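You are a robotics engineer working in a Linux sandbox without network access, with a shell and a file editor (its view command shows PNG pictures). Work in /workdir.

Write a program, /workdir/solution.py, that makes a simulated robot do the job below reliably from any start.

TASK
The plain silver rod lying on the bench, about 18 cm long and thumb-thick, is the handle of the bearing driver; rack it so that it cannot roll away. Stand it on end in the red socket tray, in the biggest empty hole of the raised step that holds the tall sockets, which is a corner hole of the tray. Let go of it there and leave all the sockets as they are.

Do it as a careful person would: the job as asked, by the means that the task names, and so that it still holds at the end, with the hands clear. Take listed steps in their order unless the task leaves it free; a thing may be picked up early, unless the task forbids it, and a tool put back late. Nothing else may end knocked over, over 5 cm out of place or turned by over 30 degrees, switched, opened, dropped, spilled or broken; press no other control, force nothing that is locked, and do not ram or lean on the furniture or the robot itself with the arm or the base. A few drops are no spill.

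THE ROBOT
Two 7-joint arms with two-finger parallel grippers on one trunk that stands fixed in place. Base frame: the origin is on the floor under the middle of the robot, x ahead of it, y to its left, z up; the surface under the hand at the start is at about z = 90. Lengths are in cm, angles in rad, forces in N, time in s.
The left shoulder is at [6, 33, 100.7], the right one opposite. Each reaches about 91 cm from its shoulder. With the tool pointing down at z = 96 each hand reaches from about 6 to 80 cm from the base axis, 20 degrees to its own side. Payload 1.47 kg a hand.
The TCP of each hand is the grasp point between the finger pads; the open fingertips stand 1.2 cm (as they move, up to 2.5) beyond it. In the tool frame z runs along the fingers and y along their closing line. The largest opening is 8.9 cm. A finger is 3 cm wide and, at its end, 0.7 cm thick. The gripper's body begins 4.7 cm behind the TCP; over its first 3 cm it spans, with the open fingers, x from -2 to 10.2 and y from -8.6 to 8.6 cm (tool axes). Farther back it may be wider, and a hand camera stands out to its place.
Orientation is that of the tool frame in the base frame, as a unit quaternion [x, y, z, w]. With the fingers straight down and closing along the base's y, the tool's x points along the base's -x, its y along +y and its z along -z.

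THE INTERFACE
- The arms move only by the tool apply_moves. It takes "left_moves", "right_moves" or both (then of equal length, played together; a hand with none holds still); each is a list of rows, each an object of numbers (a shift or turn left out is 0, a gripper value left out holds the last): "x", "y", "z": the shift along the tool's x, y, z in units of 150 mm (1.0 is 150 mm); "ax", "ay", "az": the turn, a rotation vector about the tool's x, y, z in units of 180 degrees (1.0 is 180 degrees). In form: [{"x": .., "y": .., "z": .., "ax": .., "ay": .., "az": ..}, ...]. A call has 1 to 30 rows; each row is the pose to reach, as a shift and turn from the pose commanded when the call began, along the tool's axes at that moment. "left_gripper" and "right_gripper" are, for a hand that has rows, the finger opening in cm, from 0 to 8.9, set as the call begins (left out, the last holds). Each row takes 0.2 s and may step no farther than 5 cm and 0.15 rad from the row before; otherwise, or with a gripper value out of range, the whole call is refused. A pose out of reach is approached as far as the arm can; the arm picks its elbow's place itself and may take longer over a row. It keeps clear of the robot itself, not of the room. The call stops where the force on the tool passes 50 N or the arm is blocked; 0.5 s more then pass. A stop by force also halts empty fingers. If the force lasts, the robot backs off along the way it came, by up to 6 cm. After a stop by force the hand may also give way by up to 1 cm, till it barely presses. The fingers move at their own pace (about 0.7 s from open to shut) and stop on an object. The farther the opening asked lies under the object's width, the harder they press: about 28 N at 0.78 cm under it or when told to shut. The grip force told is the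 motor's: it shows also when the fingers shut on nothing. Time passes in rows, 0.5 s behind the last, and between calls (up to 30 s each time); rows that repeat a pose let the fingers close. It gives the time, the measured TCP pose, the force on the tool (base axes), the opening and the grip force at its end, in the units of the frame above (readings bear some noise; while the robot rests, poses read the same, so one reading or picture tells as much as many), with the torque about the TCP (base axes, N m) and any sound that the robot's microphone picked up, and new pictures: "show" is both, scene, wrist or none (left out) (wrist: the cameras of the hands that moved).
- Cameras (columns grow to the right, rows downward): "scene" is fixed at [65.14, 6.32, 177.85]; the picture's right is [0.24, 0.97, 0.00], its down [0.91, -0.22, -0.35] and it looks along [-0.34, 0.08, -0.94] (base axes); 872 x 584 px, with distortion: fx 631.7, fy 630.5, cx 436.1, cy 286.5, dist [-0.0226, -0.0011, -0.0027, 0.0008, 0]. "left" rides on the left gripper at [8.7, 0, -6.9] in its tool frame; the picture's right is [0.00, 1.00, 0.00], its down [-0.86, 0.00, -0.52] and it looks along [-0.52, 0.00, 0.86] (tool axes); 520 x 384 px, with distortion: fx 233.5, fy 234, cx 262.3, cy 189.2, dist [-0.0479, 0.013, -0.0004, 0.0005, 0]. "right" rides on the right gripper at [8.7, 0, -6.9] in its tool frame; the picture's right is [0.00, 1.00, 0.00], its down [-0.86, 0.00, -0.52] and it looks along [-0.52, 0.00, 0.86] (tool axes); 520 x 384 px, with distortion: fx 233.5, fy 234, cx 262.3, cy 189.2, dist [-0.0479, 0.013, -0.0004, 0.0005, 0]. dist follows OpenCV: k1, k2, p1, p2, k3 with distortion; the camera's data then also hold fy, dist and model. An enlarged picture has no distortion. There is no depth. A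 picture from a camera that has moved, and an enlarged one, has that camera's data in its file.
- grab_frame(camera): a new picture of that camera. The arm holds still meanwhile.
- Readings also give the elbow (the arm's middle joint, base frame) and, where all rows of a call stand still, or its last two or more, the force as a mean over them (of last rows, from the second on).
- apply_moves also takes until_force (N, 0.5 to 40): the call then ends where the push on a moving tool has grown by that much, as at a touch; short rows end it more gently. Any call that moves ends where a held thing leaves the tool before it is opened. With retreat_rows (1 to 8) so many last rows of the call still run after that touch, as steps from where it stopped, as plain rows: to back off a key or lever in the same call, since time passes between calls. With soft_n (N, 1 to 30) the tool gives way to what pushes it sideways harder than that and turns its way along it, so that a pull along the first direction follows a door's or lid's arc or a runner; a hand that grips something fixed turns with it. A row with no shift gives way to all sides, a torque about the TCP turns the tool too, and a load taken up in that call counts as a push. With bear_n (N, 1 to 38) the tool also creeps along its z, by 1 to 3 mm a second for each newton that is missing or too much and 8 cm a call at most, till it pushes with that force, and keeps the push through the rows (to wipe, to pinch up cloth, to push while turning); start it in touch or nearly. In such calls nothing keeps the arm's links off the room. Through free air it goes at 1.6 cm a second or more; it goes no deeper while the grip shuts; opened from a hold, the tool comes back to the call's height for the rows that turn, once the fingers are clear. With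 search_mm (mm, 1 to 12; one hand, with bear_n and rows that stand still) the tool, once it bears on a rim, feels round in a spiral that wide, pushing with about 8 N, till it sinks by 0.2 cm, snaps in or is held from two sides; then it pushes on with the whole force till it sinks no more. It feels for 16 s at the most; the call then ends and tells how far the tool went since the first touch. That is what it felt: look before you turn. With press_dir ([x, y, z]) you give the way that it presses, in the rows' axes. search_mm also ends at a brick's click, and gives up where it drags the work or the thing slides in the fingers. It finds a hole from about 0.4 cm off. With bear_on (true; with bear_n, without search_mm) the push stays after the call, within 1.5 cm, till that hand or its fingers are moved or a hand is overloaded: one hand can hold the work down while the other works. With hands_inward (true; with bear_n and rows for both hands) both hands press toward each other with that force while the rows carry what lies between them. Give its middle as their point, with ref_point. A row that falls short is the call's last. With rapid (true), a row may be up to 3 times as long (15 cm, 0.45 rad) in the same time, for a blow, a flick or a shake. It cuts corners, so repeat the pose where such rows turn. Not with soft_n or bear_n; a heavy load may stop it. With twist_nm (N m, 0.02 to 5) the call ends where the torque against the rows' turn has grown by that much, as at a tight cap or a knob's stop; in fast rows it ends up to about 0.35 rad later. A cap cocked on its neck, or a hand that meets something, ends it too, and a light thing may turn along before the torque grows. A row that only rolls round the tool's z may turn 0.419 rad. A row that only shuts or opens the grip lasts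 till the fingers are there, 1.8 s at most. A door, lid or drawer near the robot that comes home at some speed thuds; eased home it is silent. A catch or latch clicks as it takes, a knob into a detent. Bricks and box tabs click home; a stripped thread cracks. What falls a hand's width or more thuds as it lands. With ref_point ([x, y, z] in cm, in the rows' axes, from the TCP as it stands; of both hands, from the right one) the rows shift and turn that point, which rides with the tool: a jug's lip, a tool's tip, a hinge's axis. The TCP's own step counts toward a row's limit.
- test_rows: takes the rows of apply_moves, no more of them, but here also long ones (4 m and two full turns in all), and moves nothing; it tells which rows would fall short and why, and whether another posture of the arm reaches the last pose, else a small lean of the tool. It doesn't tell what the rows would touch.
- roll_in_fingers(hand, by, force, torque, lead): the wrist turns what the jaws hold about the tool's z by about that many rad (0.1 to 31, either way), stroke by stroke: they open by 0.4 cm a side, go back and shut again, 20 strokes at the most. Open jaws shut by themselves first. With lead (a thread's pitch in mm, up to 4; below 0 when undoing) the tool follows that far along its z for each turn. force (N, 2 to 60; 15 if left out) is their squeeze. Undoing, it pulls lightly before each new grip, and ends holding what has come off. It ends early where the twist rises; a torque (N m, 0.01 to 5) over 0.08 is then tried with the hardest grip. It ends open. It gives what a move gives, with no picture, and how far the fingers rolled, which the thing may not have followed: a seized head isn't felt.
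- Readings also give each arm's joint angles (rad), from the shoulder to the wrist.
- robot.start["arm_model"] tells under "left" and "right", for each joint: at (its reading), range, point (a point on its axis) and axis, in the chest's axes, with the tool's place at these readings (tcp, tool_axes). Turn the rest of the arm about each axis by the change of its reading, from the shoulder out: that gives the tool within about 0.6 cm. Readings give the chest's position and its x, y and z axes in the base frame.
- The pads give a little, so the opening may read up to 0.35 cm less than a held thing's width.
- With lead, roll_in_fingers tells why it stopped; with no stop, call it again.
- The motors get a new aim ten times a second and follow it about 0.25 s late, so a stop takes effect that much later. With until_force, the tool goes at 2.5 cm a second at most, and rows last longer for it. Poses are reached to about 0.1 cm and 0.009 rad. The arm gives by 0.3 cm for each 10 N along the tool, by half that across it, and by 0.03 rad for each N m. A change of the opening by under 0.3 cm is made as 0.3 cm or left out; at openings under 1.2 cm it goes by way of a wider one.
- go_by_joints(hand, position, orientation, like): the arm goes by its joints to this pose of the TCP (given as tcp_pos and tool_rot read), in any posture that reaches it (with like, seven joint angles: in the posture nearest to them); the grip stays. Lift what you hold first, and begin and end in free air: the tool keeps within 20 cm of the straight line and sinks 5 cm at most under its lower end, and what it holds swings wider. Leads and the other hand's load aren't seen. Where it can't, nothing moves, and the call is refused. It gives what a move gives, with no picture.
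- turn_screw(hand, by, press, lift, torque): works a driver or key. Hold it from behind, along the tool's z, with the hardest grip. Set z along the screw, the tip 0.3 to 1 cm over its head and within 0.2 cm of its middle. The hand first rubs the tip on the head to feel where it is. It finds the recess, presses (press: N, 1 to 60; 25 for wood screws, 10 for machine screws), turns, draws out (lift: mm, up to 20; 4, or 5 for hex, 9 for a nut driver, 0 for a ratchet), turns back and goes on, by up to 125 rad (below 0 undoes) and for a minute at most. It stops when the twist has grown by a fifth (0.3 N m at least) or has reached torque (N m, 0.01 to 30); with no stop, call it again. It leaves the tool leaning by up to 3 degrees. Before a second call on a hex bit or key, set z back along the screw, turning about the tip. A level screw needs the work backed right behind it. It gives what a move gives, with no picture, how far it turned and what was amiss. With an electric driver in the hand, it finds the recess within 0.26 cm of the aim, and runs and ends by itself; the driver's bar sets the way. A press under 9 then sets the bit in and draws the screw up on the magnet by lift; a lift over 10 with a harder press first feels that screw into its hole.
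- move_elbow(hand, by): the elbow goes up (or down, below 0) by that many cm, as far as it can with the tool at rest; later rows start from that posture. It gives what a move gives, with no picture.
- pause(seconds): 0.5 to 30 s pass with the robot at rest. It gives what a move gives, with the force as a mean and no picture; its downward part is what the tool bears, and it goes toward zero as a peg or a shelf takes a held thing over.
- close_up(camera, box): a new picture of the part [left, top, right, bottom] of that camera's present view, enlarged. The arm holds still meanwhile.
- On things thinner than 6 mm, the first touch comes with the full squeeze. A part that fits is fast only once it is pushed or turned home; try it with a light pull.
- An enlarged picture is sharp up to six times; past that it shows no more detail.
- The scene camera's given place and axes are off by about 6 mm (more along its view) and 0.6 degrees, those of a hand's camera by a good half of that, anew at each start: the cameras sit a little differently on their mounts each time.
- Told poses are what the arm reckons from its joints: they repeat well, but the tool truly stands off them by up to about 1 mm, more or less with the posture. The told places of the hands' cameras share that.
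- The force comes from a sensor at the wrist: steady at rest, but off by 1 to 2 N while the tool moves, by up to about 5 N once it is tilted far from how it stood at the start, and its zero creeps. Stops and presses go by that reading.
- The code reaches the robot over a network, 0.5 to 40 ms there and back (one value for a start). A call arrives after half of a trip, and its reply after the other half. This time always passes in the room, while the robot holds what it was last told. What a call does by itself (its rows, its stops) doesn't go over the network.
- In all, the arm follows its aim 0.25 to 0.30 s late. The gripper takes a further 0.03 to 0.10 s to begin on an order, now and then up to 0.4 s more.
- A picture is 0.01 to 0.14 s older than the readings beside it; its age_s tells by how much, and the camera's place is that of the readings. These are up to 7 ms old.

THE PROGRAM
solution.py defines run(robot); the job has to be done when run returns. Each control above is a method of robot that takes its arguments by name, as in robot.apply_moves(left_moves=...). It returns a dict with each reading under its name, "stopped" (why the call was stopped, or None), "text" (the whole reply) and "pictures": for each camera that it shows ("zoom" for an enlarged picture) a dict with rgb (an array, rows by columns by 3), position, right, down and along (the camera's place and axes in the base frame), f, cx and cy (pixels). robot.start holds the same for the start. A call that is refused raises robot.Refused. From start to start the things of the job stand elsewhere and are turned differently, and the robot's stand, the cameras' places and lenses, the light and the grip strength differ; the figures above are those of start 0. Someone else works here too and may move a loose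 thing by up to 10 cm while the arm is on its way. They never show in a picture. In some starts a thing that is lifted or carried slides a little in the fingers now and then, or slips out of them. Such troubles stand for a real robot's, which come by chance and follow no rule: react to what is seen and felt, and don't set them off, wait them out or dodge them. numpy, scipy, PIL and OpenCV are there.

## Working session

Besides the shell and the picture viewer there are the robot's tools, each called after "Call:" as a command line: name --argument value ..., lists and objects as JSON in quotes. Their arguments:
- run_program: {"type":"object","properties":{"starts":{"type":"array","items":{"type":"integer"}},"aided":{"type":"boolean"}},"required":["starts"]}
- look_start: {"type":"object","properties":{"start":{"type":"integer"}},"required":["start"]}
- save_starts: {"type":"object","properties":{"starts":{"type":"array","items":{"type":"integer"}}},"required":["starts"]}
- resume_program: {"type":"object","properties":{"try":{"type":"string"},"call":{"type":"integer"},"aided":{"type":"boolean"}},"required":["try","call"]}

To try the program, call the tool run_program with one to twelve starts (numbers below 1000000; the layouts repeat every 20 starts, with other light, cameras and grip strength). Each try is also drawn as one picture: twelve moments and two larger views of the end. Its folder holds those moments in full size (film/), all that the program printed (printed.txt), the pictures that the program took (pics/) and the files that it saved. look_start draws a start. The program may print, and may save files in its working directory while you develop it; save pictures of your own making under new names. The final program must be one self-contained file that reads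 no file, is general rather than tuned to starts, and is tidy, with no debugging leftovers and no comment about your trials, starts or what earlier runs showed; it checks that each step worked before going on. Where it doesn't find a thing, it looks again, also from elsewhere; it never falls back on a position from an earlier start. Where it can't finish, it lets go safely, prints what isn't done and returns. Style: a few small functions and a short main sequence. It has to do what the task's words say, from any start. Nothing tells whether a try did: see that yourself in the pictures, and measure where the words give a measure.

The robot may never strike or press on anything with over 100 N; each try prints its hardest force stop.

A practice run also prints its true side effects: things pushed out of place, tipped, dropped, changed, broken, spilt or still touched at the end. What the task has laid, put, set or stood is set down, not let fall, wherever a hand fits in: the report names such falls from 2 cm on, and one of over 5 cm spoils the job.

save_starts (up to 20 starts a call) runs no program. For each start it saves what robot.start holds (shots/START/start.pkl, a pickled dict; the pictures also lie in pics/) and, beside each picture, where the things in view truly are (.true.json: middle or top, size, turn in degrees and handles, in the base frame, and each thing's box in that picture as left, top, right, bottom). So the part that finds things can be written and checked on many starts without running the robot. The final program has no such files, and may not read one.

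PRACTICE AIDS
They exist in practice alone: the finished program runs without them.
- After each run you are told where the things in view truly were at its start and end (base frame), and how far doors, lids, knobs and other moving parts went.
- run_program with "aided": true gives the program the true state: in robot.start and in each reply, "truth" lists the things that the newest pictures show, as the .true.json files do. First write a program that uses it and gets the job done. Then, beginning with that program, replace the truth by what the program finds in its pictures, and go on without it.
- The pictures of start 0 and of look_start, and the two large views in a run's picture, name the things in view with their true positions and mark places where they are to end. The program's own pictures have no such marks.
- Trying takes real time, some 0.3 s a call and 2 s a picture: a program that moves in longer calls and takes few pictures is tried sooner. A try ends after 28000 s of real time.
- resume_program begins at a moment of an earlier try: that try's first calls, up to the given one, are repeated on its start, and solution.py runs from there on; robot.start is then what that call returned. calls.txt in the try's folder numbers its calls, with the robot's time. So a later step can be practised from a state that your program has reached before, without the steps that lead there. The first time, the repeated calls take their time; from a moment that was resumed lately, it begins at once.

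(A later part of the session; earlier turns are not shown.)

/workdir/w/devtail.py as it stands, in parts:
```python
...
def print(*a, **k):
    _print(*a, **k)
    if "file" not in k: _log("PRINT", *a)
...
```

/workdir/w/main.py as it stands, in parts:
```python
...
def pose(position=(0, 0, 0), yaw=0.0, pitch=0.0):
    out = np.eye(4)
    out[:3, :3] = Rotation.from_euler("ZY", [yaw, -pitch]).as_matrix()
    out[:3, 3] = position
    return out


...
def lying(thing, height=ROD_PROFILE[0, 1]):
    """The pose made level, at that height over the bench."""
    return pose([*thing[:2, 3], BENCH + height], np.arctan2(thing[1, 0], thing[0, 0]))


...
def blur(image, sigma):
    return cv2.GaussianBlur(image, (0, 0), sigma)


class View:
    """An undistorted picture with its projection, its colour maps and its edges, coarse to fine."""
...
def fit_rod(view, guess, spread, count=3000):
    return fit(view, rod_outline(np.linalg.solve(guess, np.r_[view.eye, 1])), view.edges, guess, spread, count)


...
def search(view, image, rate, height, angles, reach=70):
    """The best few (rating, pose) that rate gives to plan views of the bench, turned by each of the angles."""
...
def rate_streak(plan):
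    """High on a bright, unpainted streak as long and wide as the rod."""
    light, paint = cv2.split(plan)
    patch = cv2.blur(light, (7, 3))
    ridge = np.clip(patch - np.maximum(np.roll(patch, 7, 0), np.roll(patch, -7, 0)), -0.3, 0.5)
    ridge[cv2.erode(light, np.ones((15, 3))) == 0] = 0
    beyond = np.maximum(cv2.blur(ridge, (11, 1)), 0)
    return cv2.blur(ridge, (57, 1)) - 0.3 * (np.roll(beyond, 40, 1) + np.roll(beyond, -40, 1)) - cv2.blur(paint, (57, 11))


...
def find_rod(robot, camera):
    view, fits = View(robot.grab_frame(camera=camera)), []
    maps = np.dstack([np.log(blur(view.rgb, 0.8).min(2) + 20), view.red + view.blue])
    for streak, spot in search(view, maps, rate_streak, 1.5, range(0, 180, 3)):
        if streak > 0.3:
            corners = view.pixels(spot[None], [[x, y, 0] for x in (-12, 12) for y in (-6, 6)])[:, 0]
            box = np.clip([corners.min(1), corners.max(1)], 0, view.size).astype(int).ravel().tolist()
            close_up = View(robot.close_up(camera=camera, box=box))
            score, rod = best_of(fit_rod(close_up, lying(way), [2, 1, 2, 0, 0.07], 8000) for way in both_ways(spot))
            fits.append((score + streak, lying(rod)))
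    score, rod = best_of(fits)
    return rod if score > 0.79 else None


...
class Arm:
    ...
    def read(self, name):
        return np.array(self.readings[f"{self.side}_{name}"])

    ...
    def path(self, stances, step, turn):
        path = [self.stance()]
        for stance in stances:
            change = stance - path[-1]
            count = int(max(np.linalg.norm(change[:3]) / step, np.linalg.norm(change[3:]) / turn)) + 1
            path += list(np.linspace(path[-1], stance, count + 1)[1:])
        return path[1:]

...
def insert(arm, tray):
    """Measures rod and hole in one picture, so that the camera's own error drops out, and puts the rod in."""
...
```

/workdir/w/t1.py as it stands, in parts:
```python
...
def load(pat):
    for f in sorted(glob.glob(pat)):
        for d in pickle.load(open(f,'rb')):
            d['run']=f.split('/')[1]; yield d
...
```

```bash
cd /workdir && cat w/lastpics.py; cat > w/set.py <<'EOF'
import sys,json,pickle,glob; sys.path.insert(0,'w')
import numpy as np
def truth(i):
    T={}
    for c in ['scene','left','right']:
        for t in json.load(open(f'shots/{i}/pics/000_{c}.true.json'))['things']: T[t['name']]=t
    return T['driver handle'],T['red tray back row 1 hole']
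out=[]
for i in range(40):
    s=pickle.load(open(f'shots/{i}/start.pkl','rb')); rod,hole=truth(i)
    out.append(dict(tag=f'shot{i}',cam='scene',pictures={'scene':s['pictures']['scene']},rod=rod,hole=hole))
for f in sorted(glob.glob('runs/0*/data.pkl')):
    try: D=pickle.load(open(f,'rb'))
    except Exception as e: print(f,e); continue
    seen=[]
    for d in D:
        if d.get('tag')=='survey':
            out.append(dict(tag=f[5:-9],cam=d['arm'],pictures={'s':d['pic']},rod=d['rod'],hole=d['hole']))
        elif d.get('call')=='grab_frame' and 'find_rod' in d.get('where',[]):
            key=(d['cam'],tuple(np.round(d['rod']['centre'])) if d['rod'] else None)
            if key in seen: continue
            seen.append(key)
            out.append(dict(tag=f[5:-9]+'#%d'%d['n'],cam=d['cam'],pictures=d['pictures'],rod=d['rod'],hole=d['hole']))
pickle.dump(out,open('w/set.pkl','wb'))
for o in out[40:]: print(o['tag'],o['cam'],o['rod'] and (o['rod']['centre'],o['rod']['yaw'],o['rod']['tilt']))
EOF
python w/set.py; ls runs/021_start105 runs/022_start105 runs/023_start106
```

```text
import sys,pickle,numpy as np,cv2
sys.path.insert(0,'w'); import main as m
rows=[]
for f in sys.argv[2:]:
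    D=[d for d in pickle.load(open(f'runs/{f}/data.pkl','rb')) if d['where'][0]=='find_rod' and d['call']=='grab_frame']
    ims=[]
    for cam in ('scene','left','right'):
        d=[d for d in D if d['cam']==cam][-1]; im=d['pictures'][cam]['rgb']; ims.append(cv2.resize(im,(int(im.shape[1]*384/im.shape[0]),384)))
    rows.append(np.hstack(ims))
cv2.imwrite(sys.argv[1],np.vstack(rows)[...,::-1])
009_start10 right ([46.5, -22.8, 91.2], -5.0, 0)
009_start15 right ([55.1, -22.9, 91.2], -42.0, 0)
009_start18 right ([40.6, -12.2, 91.2], 66.0, 0)
009_start19 left ([50.8, 3.4, 91.2], 6.0, 0)
009_start31 right ([52.8, -21.5, 91.2], -113.0, 0)
009_start38 right ([40.6, -12.2, 91.2], 66.0, 0)
009_start4 right ([61.6, -38.0, 91.2], 124.0, 0)
009_start6 right ([56.1, -14.4, 91.2], 67.0, 0)
010_start19#8 scene ([50.8, 3.4, 91.2], 6.0, 0)
010_start19#27 scene ([59.2, -2.0, 91.2], -20.0, 8)
010_start19#39 scene ([59.1, -12.9, 91.2], -72.0, 141)
010_start19#41 left ([59.1, -12.9, 91.2], -72.0, 141)
010_start4#7 scene ([61.6, -38.0, 91.2], 124.0, 0)
010_start5#8 scene ([45.1, -4.5, 91.2], -87.0, 0)
012_start0#8 scene ([35.1, 4.8, 91.2], -106.0, 0)
012_start13#8 scene ([51.6, -15.6, 91.2], -158.0, 0)
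012_start13#29 scene ([48.1, -10.4, 91.2], -128.0, 22)
012_start13#51 scene ([60.8, -6.3, 91.2], 29.0, 18)
012_start15#7 scene ([55.1, -22.9, 91.2], -42.0, 0)
012_start15#28 scene ([59.6, -20.1, 91.2], -46.0, 70)
012_start15#49 scene ([51.7, -10.6, 91.2], 29.0, 25)
012_start15#69 scene ([53.9, -14.9, 91.2], 28.0, 111)
012_start15#89 scene ([54.4, -15.9, 91.2], 28.0, 43)
012_start16#8 scene ([35.2, -30.4, 91.2], -139.0, 0)
012_start16#27 scene ([46.5, -4.6, 91.2], -90.0, 38)
012_start2#8 scene ([48.1, -19.7, 91.2], 115.0, 0)
012_start2#26 scene ([53.0, -16.2, 91.2], 114.0, 91)
012_start2#43 scene ([55.3, -9.1, 91.2], 108.0, 125)
012_start3#8 scene ([53.4, 9.4, 91.2], 124.0, 0)
012_start3#25 scene ([56.2, 4.1, 91.2], 124.0, 16)
012_start7#8 scene ([49.5, 6.8, 91.2], 39.0, 0)
012_start7#27 scene ([54.4, 11.4, 91.2], 39.0, 13)
012_start9#8 scene ([57.8, -27.2, 91.2], 18.0, 0)
012_start9#27 scene ([58.8, -8.7, 91.2], 28.0, 30)
012_start9#45 scene ([50.0, -8.5, 91.2], 28.0, 43)
013_start1#8 scene ([53.0, 3.6, 91.2], 105.0, 0)
013_start10#8 scene ([46.5, -22.8, 91.2], -5.0, 0)
013_start11#8 scene ([52.8, -21.5, 91.2], -113.0, 0)
013_start11#26 scene ([45.1, -24.1, 91.2], -43.0, 162)
013_start11#45 scene ([49.1, 3.7, 91.2], -30.0, 167)
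013_start11#64 scene ([48.3, 1.6, 91.2], -31.0, 56)
013_start12#8 scene ([41.9, 7.3, 91.2], 99.0, 0)
013_start14#8 scene ([42.4, -17.3, 91.2], 110.0, 0)
013_start14#26 scene ([44.1, -9.5, 91.2], 110.0, 13)
013_start14#43 scene ([52.2, -3.2, 91.2], 31.0, 126)
013_start14#62 scene ([57.2, -1.7, 91.2], 34.0, 145)
013_start14#80 scene ([54.5, -1.9, 91.2], 36.0, 125)
013_start17#7 scene ([46.4, 15.9, 91.2], -131.0, 0)
013_start17#27 scene ([63.2, -1.1, 91.2], -131.0, 148)
013_start17#63 scene ([62.5, -0.5, 91.2], -131.0, 173)
013_start17#99 scene ([55.6, 1.0, 91.2], -110.0, 168)
013_start18#8 scene ([40.6, -12.2, 91.2], 66.0, 0)
013_start18#26 scene ([47.3, -14.7, 91.2], 44.0, 12)
013_start6#8 scene ([56.1, -14.4, 91.2], 67.0, 0)
013_start8#8 scene ([36.0, 3.7, 91.2], 4.0, 0)
013_start8#29 scene ([38.9, -2.7, 91.2], 34.0, 29)
014_start1#11 scene ([53.0, 3.6, 91.2], 105.0, 0)
014_start1#30 scene ([50.0, 12.5, 91.2], 105.0, 13)
014_start1#55 scene ([53.7, -6.7, 91.2], -25.0, 15)
014_start1#80 scene ([54.1, -8.1, 91.2], 29.0, 15)
014_start6#11 scene ([56.1, -14.4, 91.2], 67.0, 0)
014_start6#33 scene ([54.0, -5.7, 91.2], 28.0, 75)
014_start6#57 scene ([53.9, -7.1, 91.2], 29.0, 75)
014_start6#117 scene ([71.5, -8.7, 92.0], 26.0, 72)
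014_start6#142 scene ([54.7, -6.6, 91.2], 29.0, 75)
016_start1#8 scene ([53.0, 3.6, 91.2], 105.0, 0)
016_start1#34 scene ([61.9, -11.2, 91.2], -24.0, 6)
016_start1#54 scene ([68.1, -6.8, 91.2], 21.0, 54)
016_start1#80 scene ([73.1, -11.0, 91.2], 25.0, 45)
016_start1#105 scene ([54.5, -7.6, 91.2], 28.0, 45)
016_start1#169 scene ([55.4, -5.6, 91.2], 26.0, 100)
016_start10#8 scene ([46.5, -22.8, 91.2], -5.0, 0)
016_start10#31 scene ([67.5, -4.2, 91.2], 31.0, 11)
016_start10#56 scene ([78.6, -15.1, 91.2], 28.0, 132)
016_start10#83 scene ([55.4, -1.5, 91.2], 32.0, 135)
016_start10#144 scene ([59.4, -3.7, 91.2], -135.0, 14)
016_start12#8 scene ([41.9, 7.3, 91.2], 99.0, 0)
016_start12#34 scene ([62.5, -6.7, 91.2], -21.0, 7)
016_start12#57 scene ([72.6, -7.0, 91.2], 27.0, 20)
016_start12#84 scene ([54.5, -3.3, 91.2], 31.0, 15)
016_start12#150 scene ([57.9, -0.9, 91.2], 28.0, 10)
018_start1#8 scene ([53.0, 3.6, 91.2], 105.0, 0)
018_start12#8 scene ([41.9, 7.3, 91.2], 99.0, 0)
018_start12#27 scene ([45.7, 2.2, 91.2], 99.0, 16)
018_start6#8 scene ([56.1, -14.4, 91.2], 67.0, 0)
018_start8#8 scene ([36.0, 3.7, 91.2], 4.0, 0)
018_start8#29 scene ([40.4, -1.9, 91.2], 20.0, 8)
022_start105#8 scene ([45.1, -4.5, 91.2], -87.0, 0)
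022_start105#25 scene ([41.6, -9.3, 91.2], -66.0, 82)
022_start105#43 scene ([44.2, -8.2, 91.2], -64.0, 137)
023_start106#8 scene ([56.1, -14.4, 91.2], 67.0, 0)
023_start106#37 scene ([73.7, -4.3, 91.2], 60.0, 15)
023_start106#40 left ([73.7, -4.3, 91.2], 60.0, 15)
023_start106#47 right ([73.7, -4.3, 91.2], 60.0, 15)
023_start108#8 scene ([36.0, 3.7, 91.2], 4.0, 0)
023_start108#37 scene ([66.1, 3.5, 91.2], 73.0, 3)
023_start108#40 left ([66.1, 3.5, 91.2], 73.0, 3)
023_start108#45 right ([66.1, 3.5, 91.2], 73.0, 3)
runs/021_start105:
calls.txt
film
film.png
pics
printed.txt
solution.py

runs/022_start105:
calls.txt
data.pkl
film
film.png
log.txt
pics
printed.txt
solution.py

runs/023_start106:
calls.txt
data.pkl
film
film.png
log.txt
pics
printed.txt
solution.py
```

View /workdir/w/lp.png

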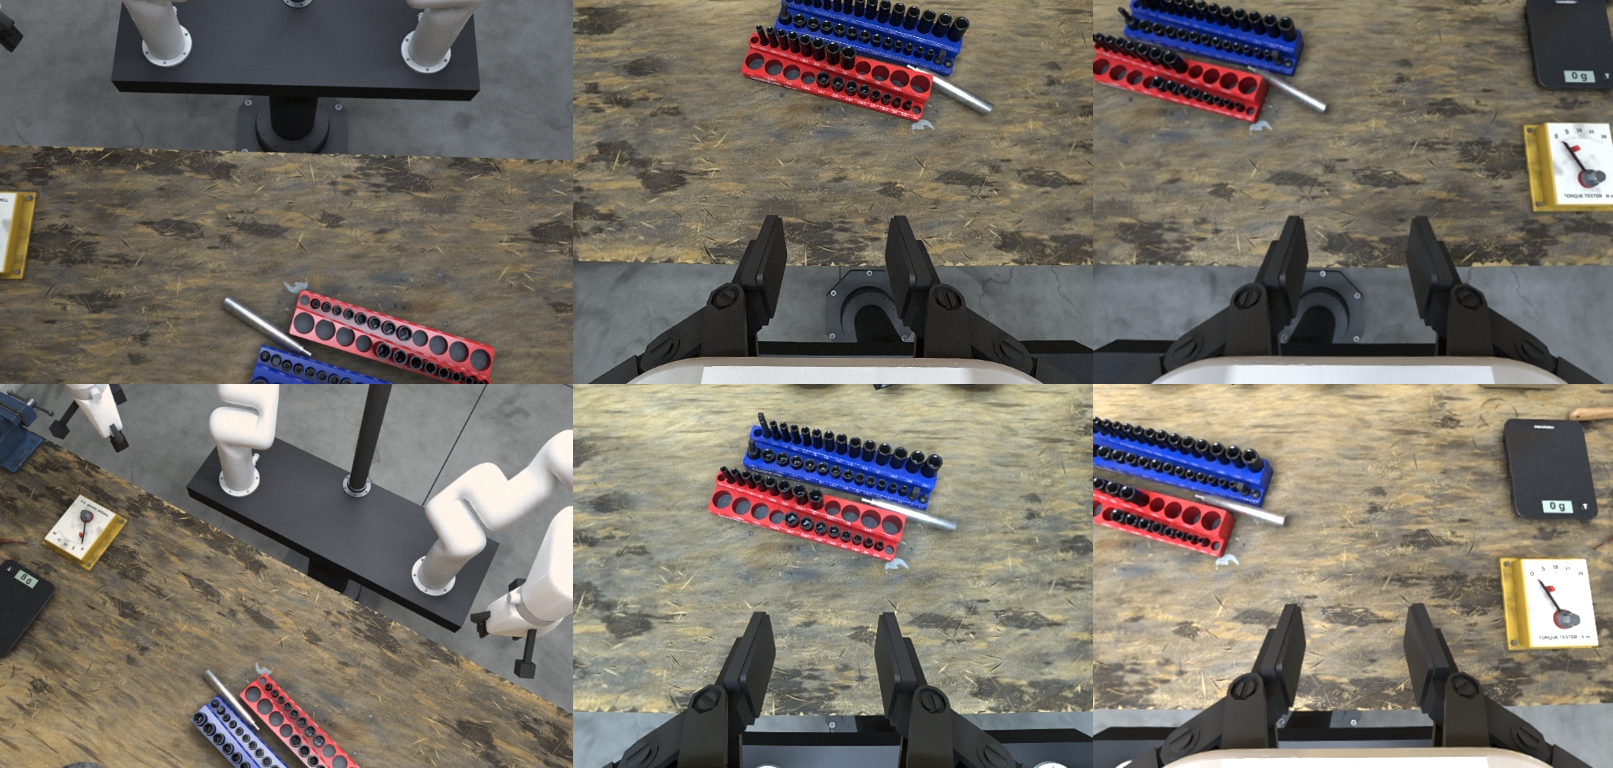

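```bash
cd /workdir && cat > w/t11.py <<'EOF'
import sys,pickle; sys.path.insert(0,'w')
from main import *
from multiprocessing import Pool
cv2.setNumThreads(1)
S=pickle.load(open('w/set.pkl','rb'))
def mk(pw,k):
    def rate(plan):
        light, paint = cv2.split(plan)
        patch = cv2.blur(light, (7, 3))
        ridge = np.clip(patch - np.maximum(np.roll(patch, 7, 0), np.roll(patch, -7, 0)), -0.3, 0.5)
        ridge[cv2.erode(light, np.ones((15, 3))) == 0] = 0
        beyond = np.maximum(cv2.blur(ridge, (11, 1)), 0)
        return cv2.blur(ridge, (57, 1)) - 0.3 * (np.roll(beyond, 40, 1) + np.roll(beyond, -40, 1)) - k*cv2.blur(paint, (57, pw))
    return rate
V=[(11,1),(5,1),(3,1),(5,0.5),(1,0)]
def one(o):
    v=View(o); maps = np.dstack([np.log(blur(v.rgb, 0.8).min(2) + 20), v.red + v.blue]); res=[]
    for pw,k in V:
        C=search(v,maps,mk(pw,k),1.5,range(0,180,3))
        rod=o['rod']; P=pose(rod['centre'],np.radians(rod['yaw'])); best=None; false=0
        for i,(t,p) in enumerate(C):
            d=np.linalg.solve(P,p)
            if abs(d[0,3])<8 and abs(d[1,3])<3 and abs(d[0,0])>0.97 and best is None: best=(i,t,d[0,3],d[1,3])
            else: false=max(false,t)
        res.append((best,false))
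    return res
if __name__=='__main__':
    R=Pool(2).map(one,S)
    for o,res in zip(S,R):
        if any(b is None or b[0]>0 or abs(b[2])>1.8 or b[1]<0.36 or f>0.33 for b,f in res[:4]):
            print('%-18s %-5s'%(o['tag'],o['cam']),' | '.join(('%d %.2f %+.1f %+.1f'%b if b else '  ---           ')+' f%.2f'%f for b,f in res))
EOF
time python w/t11.py
```

```text
shot0              scene 0 0.43 +1.2 -2.2 f0.40 | 0 0.43 +1.2 -2.2 f0.40 | 0 0.43 +1.2 -2.2 f0.40 | 0 0.43 +1.2 -2.2 f0.40 | 2 0.43 +1.2 -2.2 f0.49
shot4              scene 0 0.47 +0.6 -0.6 f0.44 | 0 0.47 +0.6 -0.6 f0.44 | 0 0.47 +0.6 -0.6 f0.44 | 0 0.47 +0.6 -0.6 f0.44 | 2 0.47 +0.6 -0.6 f0.50
shot11             scene 0 0.48 -1.5 -0.6 f0.33 | 0 0.48 -1.5 -0.6 f0.33 | 0 0.48 -1.5 -0.6 f0.33 | 0 0.48 -1.5 -0.6 f0.33 | 0 0.48 -1.5 -0.6 f0.34
shot12             scene 0 0.49 -0.0 -0.1 f0.34 | 0 0.49 -0.0 -0.1 f0.34 | 0 0.49 -0.0 -0.1 f0.34 | 0 0.49 -0.0 -0.1 f0.34 | 0 0.49 -0.0 -0.1 f0.45
shot13             scene 0 0.50 +1.8 -1.3 f0.28 | 0 0.50 +1.8 -1.3 f0.28 | 0 0.50 +1.8 -1.3 f0.28 | 0 0.50 +1.8 -1.3 f0.28 | 0 0.50 +1.8 -1.3 f0.44
shot15             scene 0 0.49 -0.6 -2.1 f0.43 | 0 0.49 -0.6 -2.1 f0.43 | 0 0.49 -0.6 -2.1 f0.43 | 0 0.49 -0.6 -2.1 f0.43 | 0 0.49 -0.6 -2.1 f0.49
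shot18             scene 0 0.48 +1.6 +1.0 f0.46 | 0 0.48 +1.6 +1.0 f0.46 | 0 0.48 +1.6 +1.0 f0.46 | 0 0.48 +1.6 +1.0 f0.46 | 1 0.48 +1.6 +1.0 f0.50
shot23             scene 0 0.49 -0.2 -0.2 f0.42 | 0 0.50 -0.2 -0.2 f0.42 | 0 0.50 -0.2 -0.2 f0.42 | 0 0.50 -0.2 -0.2 f0.42 | 0 0.50 -0.2 -0.2 f0.45
shot24             scene 0 0.45 -0.3 -0.3 f0.35 | 0 0.45 -0.3 -0.3 f0.35 | 0 0.45 -0.3 -0.3 f0.35 | 0 0.45 -0.3 -0.3 f0.35 | 0 0.45 -0.3 -0.3 f0.40
shot28             scene 0 0.50 -2.6 +0.4 f0.35 | 0 0.50 -2.6 +0.4 f0.35 | 0 0.50 -2.6 +0.4 f0.35 | 0 0.50 -2.6 +0.4 f0.35 | 0 0.50 -2.6 +0.4 f0.48
shot29             scene 0 0.50 -0.4 -1.0 f0.46 | 0 0.50 -0.4 -1.0 f0.46 | 0 0.50 -0.4 -1.0 f0.46 | 0 0.50 -0.4 -1.0 f0.46 | 0 0.50 -0.4 -1.0 f0.50
shot30             scene 0 0.50 +0.8 -0.0 f0.39 | 0 0.50 +0.8 -0.0 f0.39 | 0 0.50 +0.8 -0.0 f0.39 | 0 0.50 +0.8 -0.0 f0.39 | 0 0.50 +0.8 -0.0 f0.39
shot32             scene 0 0.49 -0.4 +0.7 f0.34 | 0 0.49 -0.4 +0.7 f0.37 | 0 0.49 -0.4 +0.7 f0.38 | 0 0.49 -0.4 +0.7 f0.38 | 0 0.49 -0.4 +0.7 f0.44
shot33             scene 0 0.50 +0.6 +0.2 f0.39 | 0 0.50 +0.6 +0.2 f0.39 | 0 0.50 +0.6 +0.2 f0.39 | 0 0.50 +0.6 +0.2 f0.39 | 0 0.50 +0.6 +0.2 f0.39
shot35             scene 0 0.47 +0.0 -0.0 f0.39 | 0 0.47 +0.0 -0.0 f0.39 | 0 0.47 +0.0 -0.0 f0.39 | 0 0.47 +0.0 -0.0 f0.39 | 1 0.47 +0.0 -0.0 f0.47
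009_start10        right 0 0.50 -0.7 +0.3 f0.48 | 0 0.50 -0.7 +0.3 f0.48 | 0 0.50 -0.7 +0.3 f0.48 | 0 0.50 -0.7 +0.3 f0.48 | 0 0.50 -0.7 +0.3 f0.48
009_start15        right 0 0.41 -0.9 +0.6 f0.38 | 0 0.41 -0.9 +0.6 f0.41 | 0 0.41 -0.9 +0.6 f0.41 | 0 0.41 -0.9 +0.6 f0.41 |   ---            f0.43
009_start18        right 0 0.48 -0.5 -0.2 f0.35 | 0 0.48 -0.5 -0.2 f0.38 | 0 0.48 -0.5 -0.2 f0.39 | 0 0.48 -0.5 -0.2 f0.38 | 0 0.48 -0.5 -0.2 f0.40
009_start19        left  0 0.48 -0.8 -0.6 f0.36 | 0 0.48 -0.8 -0.6 f0.40 | 0 0.48 -0.8 -0.6 f0.41 | 0 0.48 -0.8 -0.6 f0.41 | 1 0.48 -0.8 -0.6 f0.49
009_start31        right 0 0.48 +0.6 -0.4 f0.35 | 0 0.48 +0.6 -0.4 f0.35 | 0 0.48 +0.6 -0.4 f0.36 | 0 0.48 +0.6 -0.4 f0.36 | 0 0.48 +0.6 -0.4 f0.43
009_start38        right 0 0.47 -0.2 +0.1 f0.34 | 0 0.47 -0.2 +0.1 f0.39 | 0 0.47 -0.2 +0.1 f0.40 | 0 0.47 -0.2 +0.1 f0.40 | 0 0.47 -0.2 +0.1 f0.45
009_start4         right   ---            f0.43 |   ---            f0.47 |   ---            f0.47 |   ---            f0.47 |   ---            f0.48
009_start6         right 0 0.50 -0.3 +0.5 f0.39 | 0 0.50 -0.3 +0.5 f0.42 | 0 0.50 -0.3 +0.5 f0.43 | 0 0.50 -0.3 +0.5 f0.43 | 0 0.50 -0.3 +0.5 f0.46
010_start19#39     scene   ---            f0.19 |   ---            f0.19 |   ---            f0.19 |   ---            f0.19 |   ---            f0.41
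010_start19#41     left  0 0.42 +0.1 -0.4 f0.35 | 0 0.42 +0.1 -0.4 f0.35 | 0 0.42 +0.1 -0.4 f0.35 | 0 0.42 +0.1 -0.4 f0.35 |   ---            f0.50
010_start4#7       scene 0 0.47 +0.6 -0.6 f0.44 | 0 0.47 +0.6 -0.6 f0.44 | 0 0.47 +0.6 -0.6 f0.44 | 0 0.47 +0.6 -0.6 f0.44 | 2 0.47 +0.6 -0.6 f0.50
012_start0#8       scene 1 0.44 +1.2 -2.2 f0.44 | 1 0.44 +1.2 -2.2 f0.44 | 1 0.44 +1.2 -2.2 f0.44 | 1 0.44 +1.2 -2.2 f0.44 |   ---            f0.49
012_start13#8      scene 0 0.49 +1.8 -1.3 f0.39 | 0 0.49 +1.8 -1.3 f0.39 | 0 0.49 +1.8 -1.3 f0.39 | 0 0.49 +1.8 -1.3 f0.39 | 0 0.49 +1.8 -1.3 f0.44
012_start13#29     scene 0 0.48 +0.5 -2.3 f0.48 | 0 0.48 +0.5 -2.3 f0.48 | 0 0.48 +0.5 -2.3 f0.48 | 0 0.48 +0.5 -2.3 f0.48 | 0 0.48 +0.5 -2.3 f0.48
012_start13#51     scene 0 0.50 -2.6 +1.6 f0.34 | 0 0.50 -2.6 +1.6 f0.34 | 0 0.50 -2.6 +1.6 f0.34 | 0 0.50 -2.6 +1.6 f0.34 | 0 0.50 -2.6 +1.6 f0.44
012_start15#7      scene 0 0.49 -0.6 -2.1 f0.43 | 0 0.49 -0.6 -2.1 f0.43 | 0 0.49 -0.6 -2.1 f0.43 | 0 0.49 -0.6 -2.1 f0.43 | 0 0.49 -0.6 -2.1 f0.49
012_start15#28     scene 0 0.49 -0.5 -2.1 f0.43 | 0 0.49 -0.5 -2.1 f0.43 | 0 0.49 -0.5 -2.1 f0.43 | 0 0.49 -0.5 -2.1 f0.43 | 0 0.49 -0.5 -2.1 f0.49
012_start15#49     scene 0 0.50 -2.3 -0.5 f0.43 | 0 0.50 -2.3 -0.5 f0.43 | 0 0.50 -2.3 -0.5 f0.43 | 0 0.50 -2.3 -0.5 f0.43 | 0 0.50 -2.3 -0.5 f0.49
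012_start15#69     scene 0 0.50 -2.0 -0.2 f0.43 | 0 0.50 -2.0 -0.2 f0.43 | 0 0.50 -2.0 -0.2 f0.43 | 0 0.50 -2.0 -0.2 f0.43 | 0 0.50 -2.0 -0.2 f0.49
012_start15#89     scene 0 0.50 -2.3 -0.3 f0.43 | 0 0.50 -2.3 -0.3 f0.43 | 0 0.50 -2.3 -0.3 f0.43 | 0 0.50 -2.3 -0.3 f0.43 | 0 0.50 -2.3 -0.3 f0.49
012_start16#8      scene 0 0.48 -0.8 +1.2 f0.40 | 0 0.48 -0.8 +1.2 f0.40 | 0 0.48 -0.8 +1.2 f0.40 | 0 0.48 -0.8 +1.2 f0.40 | 0 0.48 -0.8 +1.2 f0.46
012_start16#27     scene 0 0.47 -0.3 +0.8 f0.35 | 0 0.47 -0.3 +0.8 f0.35 | 0 0.47 -0.3 +0.8 f0.35 | 0 0.47 -0.3 +0.8 f0.37 | 0 0.47 -0.3 +0.8 f0.46
012_start2#43      scene 0 0.46 +2.2 +0.7 f0.21 | 0 0.46 +2.2 +0.7 f0.21 | 0 0.46 +2.2 +0.7 f0.21 | 0 0.46 +2.2 +0.7 f0.22 | 1 0.46 +2.2 +0.7 f0.49
012_start3#25      scene 0 0.44 +1.8 -0.6 f0.28 | 0 0.44 +1.8 -0.6 f0.28 | 0 0.44 +1.8 -0.6 f0.28 | 0 0.44 +1.8 -0.6 f0.28 | 0 0.44 +1.8 -0.6 f0.30
013_start1#8       scene 0 0.49 +0.7 +0.7 f0.38 | 0 0.49 +0.7 +0.7 f0.38 | 0 0.49 +0.7 +0.7 f0.38 | 0 0.49 +0.7 +0.7 f0.38 | 0 0.49 +0.7 +0.7 f0.45
013_start11#26     scene 0 0.45 -2.0 +0.6 f0.32 | 0 0.45 -2.0 +0.6 f0.32 | 0 0.45 -2.0 +0.6 f0.32 | 0 0.45 -2.0 +0.6 f0.32 | 0 0.45 -2.0 +0.6 f0.34
013_start12#8      scene 0 0.49 -0.3 -0.0 f0.34 | 0 0.49 -0.3 -0.0 f0.34 | 0 0.49 -0.3 -0.0 f0.34 | 0 0.49 -0.3 -0.0 f0.34 | 0 0.49 -0.3 -0.0 f0.45
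013_start18#8      scene 0 0.47 +1.6 +1.0 f0.46 | 0 0.47 +1.6 +1.0 f0.46 | 0 0.47 +1.6 +1.0 f0.46 | 0 0.47 +1.6 +1.0 f0.46 | 1 0.47 +1.6 +1.0 f0.50
013_start18#26     scene 0 0.50 +0.8 +1.4 f0.46 | 0 0.50 +0.8 +1.4 f0.46 | 0 0.50 +0.8 +1.4 f0.46 | 0 0.50 +0.8 +1.4 f0.46 | 0 0.50 +0.8 +1.4 f0.50
013_start8#8       scene 0 0.50 -1.4 +0.6 f0.41 | 0 0.50 -1.4 +0.6 f0.41 | 0 0.50 -1.4 +0.6 f0.41 | 0 0.50 -1.4 +0.6 f0.41 | 0 0.50 -1.4 +0.6 f0.42
013_start8#29      scene 0 0.50 -1.0 +0.9 f0.35 | 0 0.50 -1.0 +0.9 f0.35 | 0 0.50 -1.0 +0.9 f0.35 | 0 0.50 -1.0 +0.9 f0.35 | 0 0.50 -1.0 +0.9 f0.42
014_start1#11      scene 0 0.49 +0.7 +0.7 f0.38 | 0 0.49 +0.7 +0.7 f0.38 | 0 0.49 +0.7 +0.7 f0.38 | 0 0.49 +0.7 +0.7 f0.38 | 0 0.49 +0.7 +0.7 f0.45
014_start1#30      scene 0 0.49 +0.3 +0.4 f0.38 | 0 0.49 +0.3 +0.4 f0.38 | 0 0.49 +0.3 +0.4 f0.38 | 0 0.49 +0.3 +0.4 f0.38 | 0 0.49 +0.3 +0.4 f0.45
014_start1#55      scene 0 0.49 -1.1 -0.2 f0.34 | 0 0.49 -1.1 -0.2 f0.34 | 0 0.49 -1.1 -0.2 f0.34 | 0 0.49 -1.1 -0.2 f0.34 | 0 0.49 -1.1 -0.2 f0.45
016_start1#8       scene 0 0.49 +0.7 +0.7 f0.38 | 0 0.49 +0.7 +0.7 f0.38 | 0 0.49 +0.7 +0.7 f0.38 | 0 0.49 +0.7 +0.7 f0.38 | 0 0.49 +0.7 +0.7 f0.45
016_start1#34      scene 0 0.48 -1.2 +0.0 f0.34 | 0 0.48 -1.2 +0.0 f0.34 | 0 0.48 -1.2 +0.0 f0.34 | 0 0.48 -1.2 +0.0 f0.34 | 0 0.48 -1.2 +0.0 f0.45
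016_start1#54      scene 0 0.47 -2.1 +0.4 f0.36 | 0 0.47 -2.1 +0.4 f0.36 | 0 0.47 -2.1 +0.4 f0.36 | 0 0.47 -2.1 +0.4 f0.36 | 0 0.47 -2.1 +0.4 f0.45
016_start10#144    scene 0 0.49 -1.8 -0.5 f0.23 | 0 0.49 -1.8 -0.5 f0.23 | 0 0.49 -1.8 -0.5 f0.23 | 0 0.49 -1.8 -0.5 f0.28 | 0 0.49 -1.8 -0.5 f0.34
016_start12#8      scene 0 0.49 -0.3 -0.0 f0.34 | 0 0.49 -0.3 -0.0 f0.34 | 0 0.49 -0.3 -0.0 f0.34 | 0 0.49 -0.3 -0.0 f0.34 | 0 0.49 -0.3 -0.0 f0.45
018_start1#8       scene 0 0.49 +0.7 +0.7 f0.38 | 0 0.49 +0.7 +0.7 f0.38 | 0 0.49 +0.7 +0.7 f0.38 | 0 0.49 +0.7 +0.7 f0.38 | 0 0.49 +0.7 +0.7 f0.45
018_start12#8      scene 0 0.49 -0.3 -0.0 f0.34 | 0 0.49 -0.3 -0.0 f0.34 | 0 0.49 -0.3 -0.0 f0.34 | 0 0.49 -0.3 -0.0 f0.34 | 0 0.49 -0.3 -0.0 f0.45
018_start8#8       scene 0 0.50 -1.4 +0.6 f0.41 | 0 0.50 -1.4 +0.6 f0.41 | 0 0.50 -1.4 +0.6 f0.41 | 0 0.50 -1.4 +0.6 f0.41 | 0 0.50 -1.4 +0.6 f0.42
018_start8#29      scene 0 0.50 -1.1 +0.9 f0.42 | 0 0.50 -1.1 +0.9 f0.42 | 0 0.50 -1.1 +0.9 f0.42 | 0 0.50 -1.1 +0.9 f0.42 | 0 0.50 -1.1 +0.9 f0.42
023_start106#37    scene 0 0.35 -6.3 +0.2 f0.18 | 0 0.41 -1.8 -0.1 f0.19 | 0 0.41 -1.6 +0.0 f0.28 | 0 0.41 -1.8 -0.1 f0.28 | 1 0.43 -0.7 -0.0 f0.45
023_start106#40    left  2 0.34 -5.4 -0.1 f0.35 | 0 0.36 -4.7 -0.3 f0.35 | 0 0.38 -2.3 -0.5 f0.35 | 0 0.42 -1.3 -0.6 f0.35 | 0 0.50 +0.8 -0.1 f0.48
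023_start106#47    right   ---            f0.43 | 1 0.42 -0.6 -0.4 f0.43 | 0 0.47 -0.3 -0.4 f0.43 | 0 0.46 -0.3 -0.4 f0.43 | 0 0.50 +0.3 -0.4 f0.45
023_start108#8     scene 0 0.49 +0.7 -0.0 f0.38 | 0 0.49 +0.7 -0.0 f0.38 | 0 0.49 +0.7 -0.0 f0.38 | 0 0.49 +0.7 -0.0 f0.38 | 0 0.49 +0.7 -0.0 f0.44
023_start108#37    scene 1 0.30 -1.8 -0.8 f0.38 | 0 0.43 -1.2 -0.8 f0.38 | 0 0.44 -1.2 -0.8 f0.38 | 0 0.43 -1.2 -0.8 f0.38 | 1 0.44 -1.2 -0.8 f0.44
023_start108#40    left  2 0.19 -7.1 +1.0 f0.38 | 0 0.39 +0.4 +1.0 f0.39 | 0 0.45 +0.7 +1.0 f0.39 | 0 0.42 +0.7 +1.0 f0.39 | 0 0.47 +1.9 +0.9 f0.42
023_start108#45    right   ---            f0.34 | 0 0.44 +0.3 +0.4 f0.34 | 0 0.47 +0.6 +0.4 f0.34 | 0 0.46 +0.3 +0.4 f0.34 | 0 0.48 +0.7 +0.7 f0.44
real	6m23.393s
user	12m5.886s
sys	0m3.936s
```

```bash
cd /workdir && python - <<'EOF'
s=open('w/main.py').read()
s=s.replace("- cv2.blur(paint, (57, 11))","- cv2.blur(paint, (57, 3))")
s=s.replace("fit_rod(close_up, lying(way), [2, 1, 2, 0, 0.07], 8000)","fit_rod(close_up, lying(way), [3, 1, 2, 0, 0.07], 12000)")
s=s.replace("for x in (-12, 12) for y in (-6, 6)","for x in (-13, 13) for y in (-6, 6)")
open('w/main.py','w').write(s)
EOF
cat w/main.py w/devtail.py > solution.py; sed -n 40,50p runs/021_start105/calls.txt | cut -c1-200; sed -n 33,38p runs/023_start106/calls.txt | cut -c1-200
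```

```text
40 64.1 s apply_moves
41 65.1 s pause
42 66.1 s pause
43 67.1 s pause
44 68.3 s apply_moves
45 74.1 s apply_moves
46 74.1 s grab_frame
47 75.8 s grab_frame
48 76.7 s close_up
49 77.1 s test_rows
50 77.1 s test_rows
33 55.8 s pause
34 56.5 s apply_moves
35 60.2 s apply_moves
36 60.2 s grab_frame
37 65.6 s grab_frame
38 66.9 s close_up
```

Call:
resume_program --try "023_start106" --call 35 --aided true

```text
start 106: the program ran to its end; ended at 188 s after 83 calls; force stops 0; side effects: none; picture: runs/024_start106/film.png
truly, at the start (base frame, cm): driver handle middle [56.1, -14.4, 91.2], turned 67.0 degrees; red tray back row 1 hole top [72.7, 2.3, 90.4], turned -105.0 degrees; short socket middle [69.3, 4.4, 91.7], turned -111.0 degrees
truly, at the end (base frame, cm): driver handle middle [72.9, 2.4, 99.6], turned 12.0 degrees; red tray back row 1 hole top [72.7, 2.3, 90.4], turned -105.0 degrees; tester hex middle [55.2, -58.9, 95.0], turned to 0.0 degrees (shut 0.0, open 60.0); red peak pointer middle [59.8, -56.7, 94.6], turned to 0.0 degrees (shut 0.0, open 62.0)
truly, parts that move: tester hex turns from 0 (shut) to 60 (open) degrees: 0 at the start, 0 to 0 on the way, 0 at the end; red peak pointer turns from 0 (shut) to 62 (open) degrees: 0 at the start, 0 to 0 on the way, 0 at the end
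Setback: something is under the fingers.
Setback: the rod cannot be stood up from this grip.
Done: the rod stands in the corner hole of the red tray.
```

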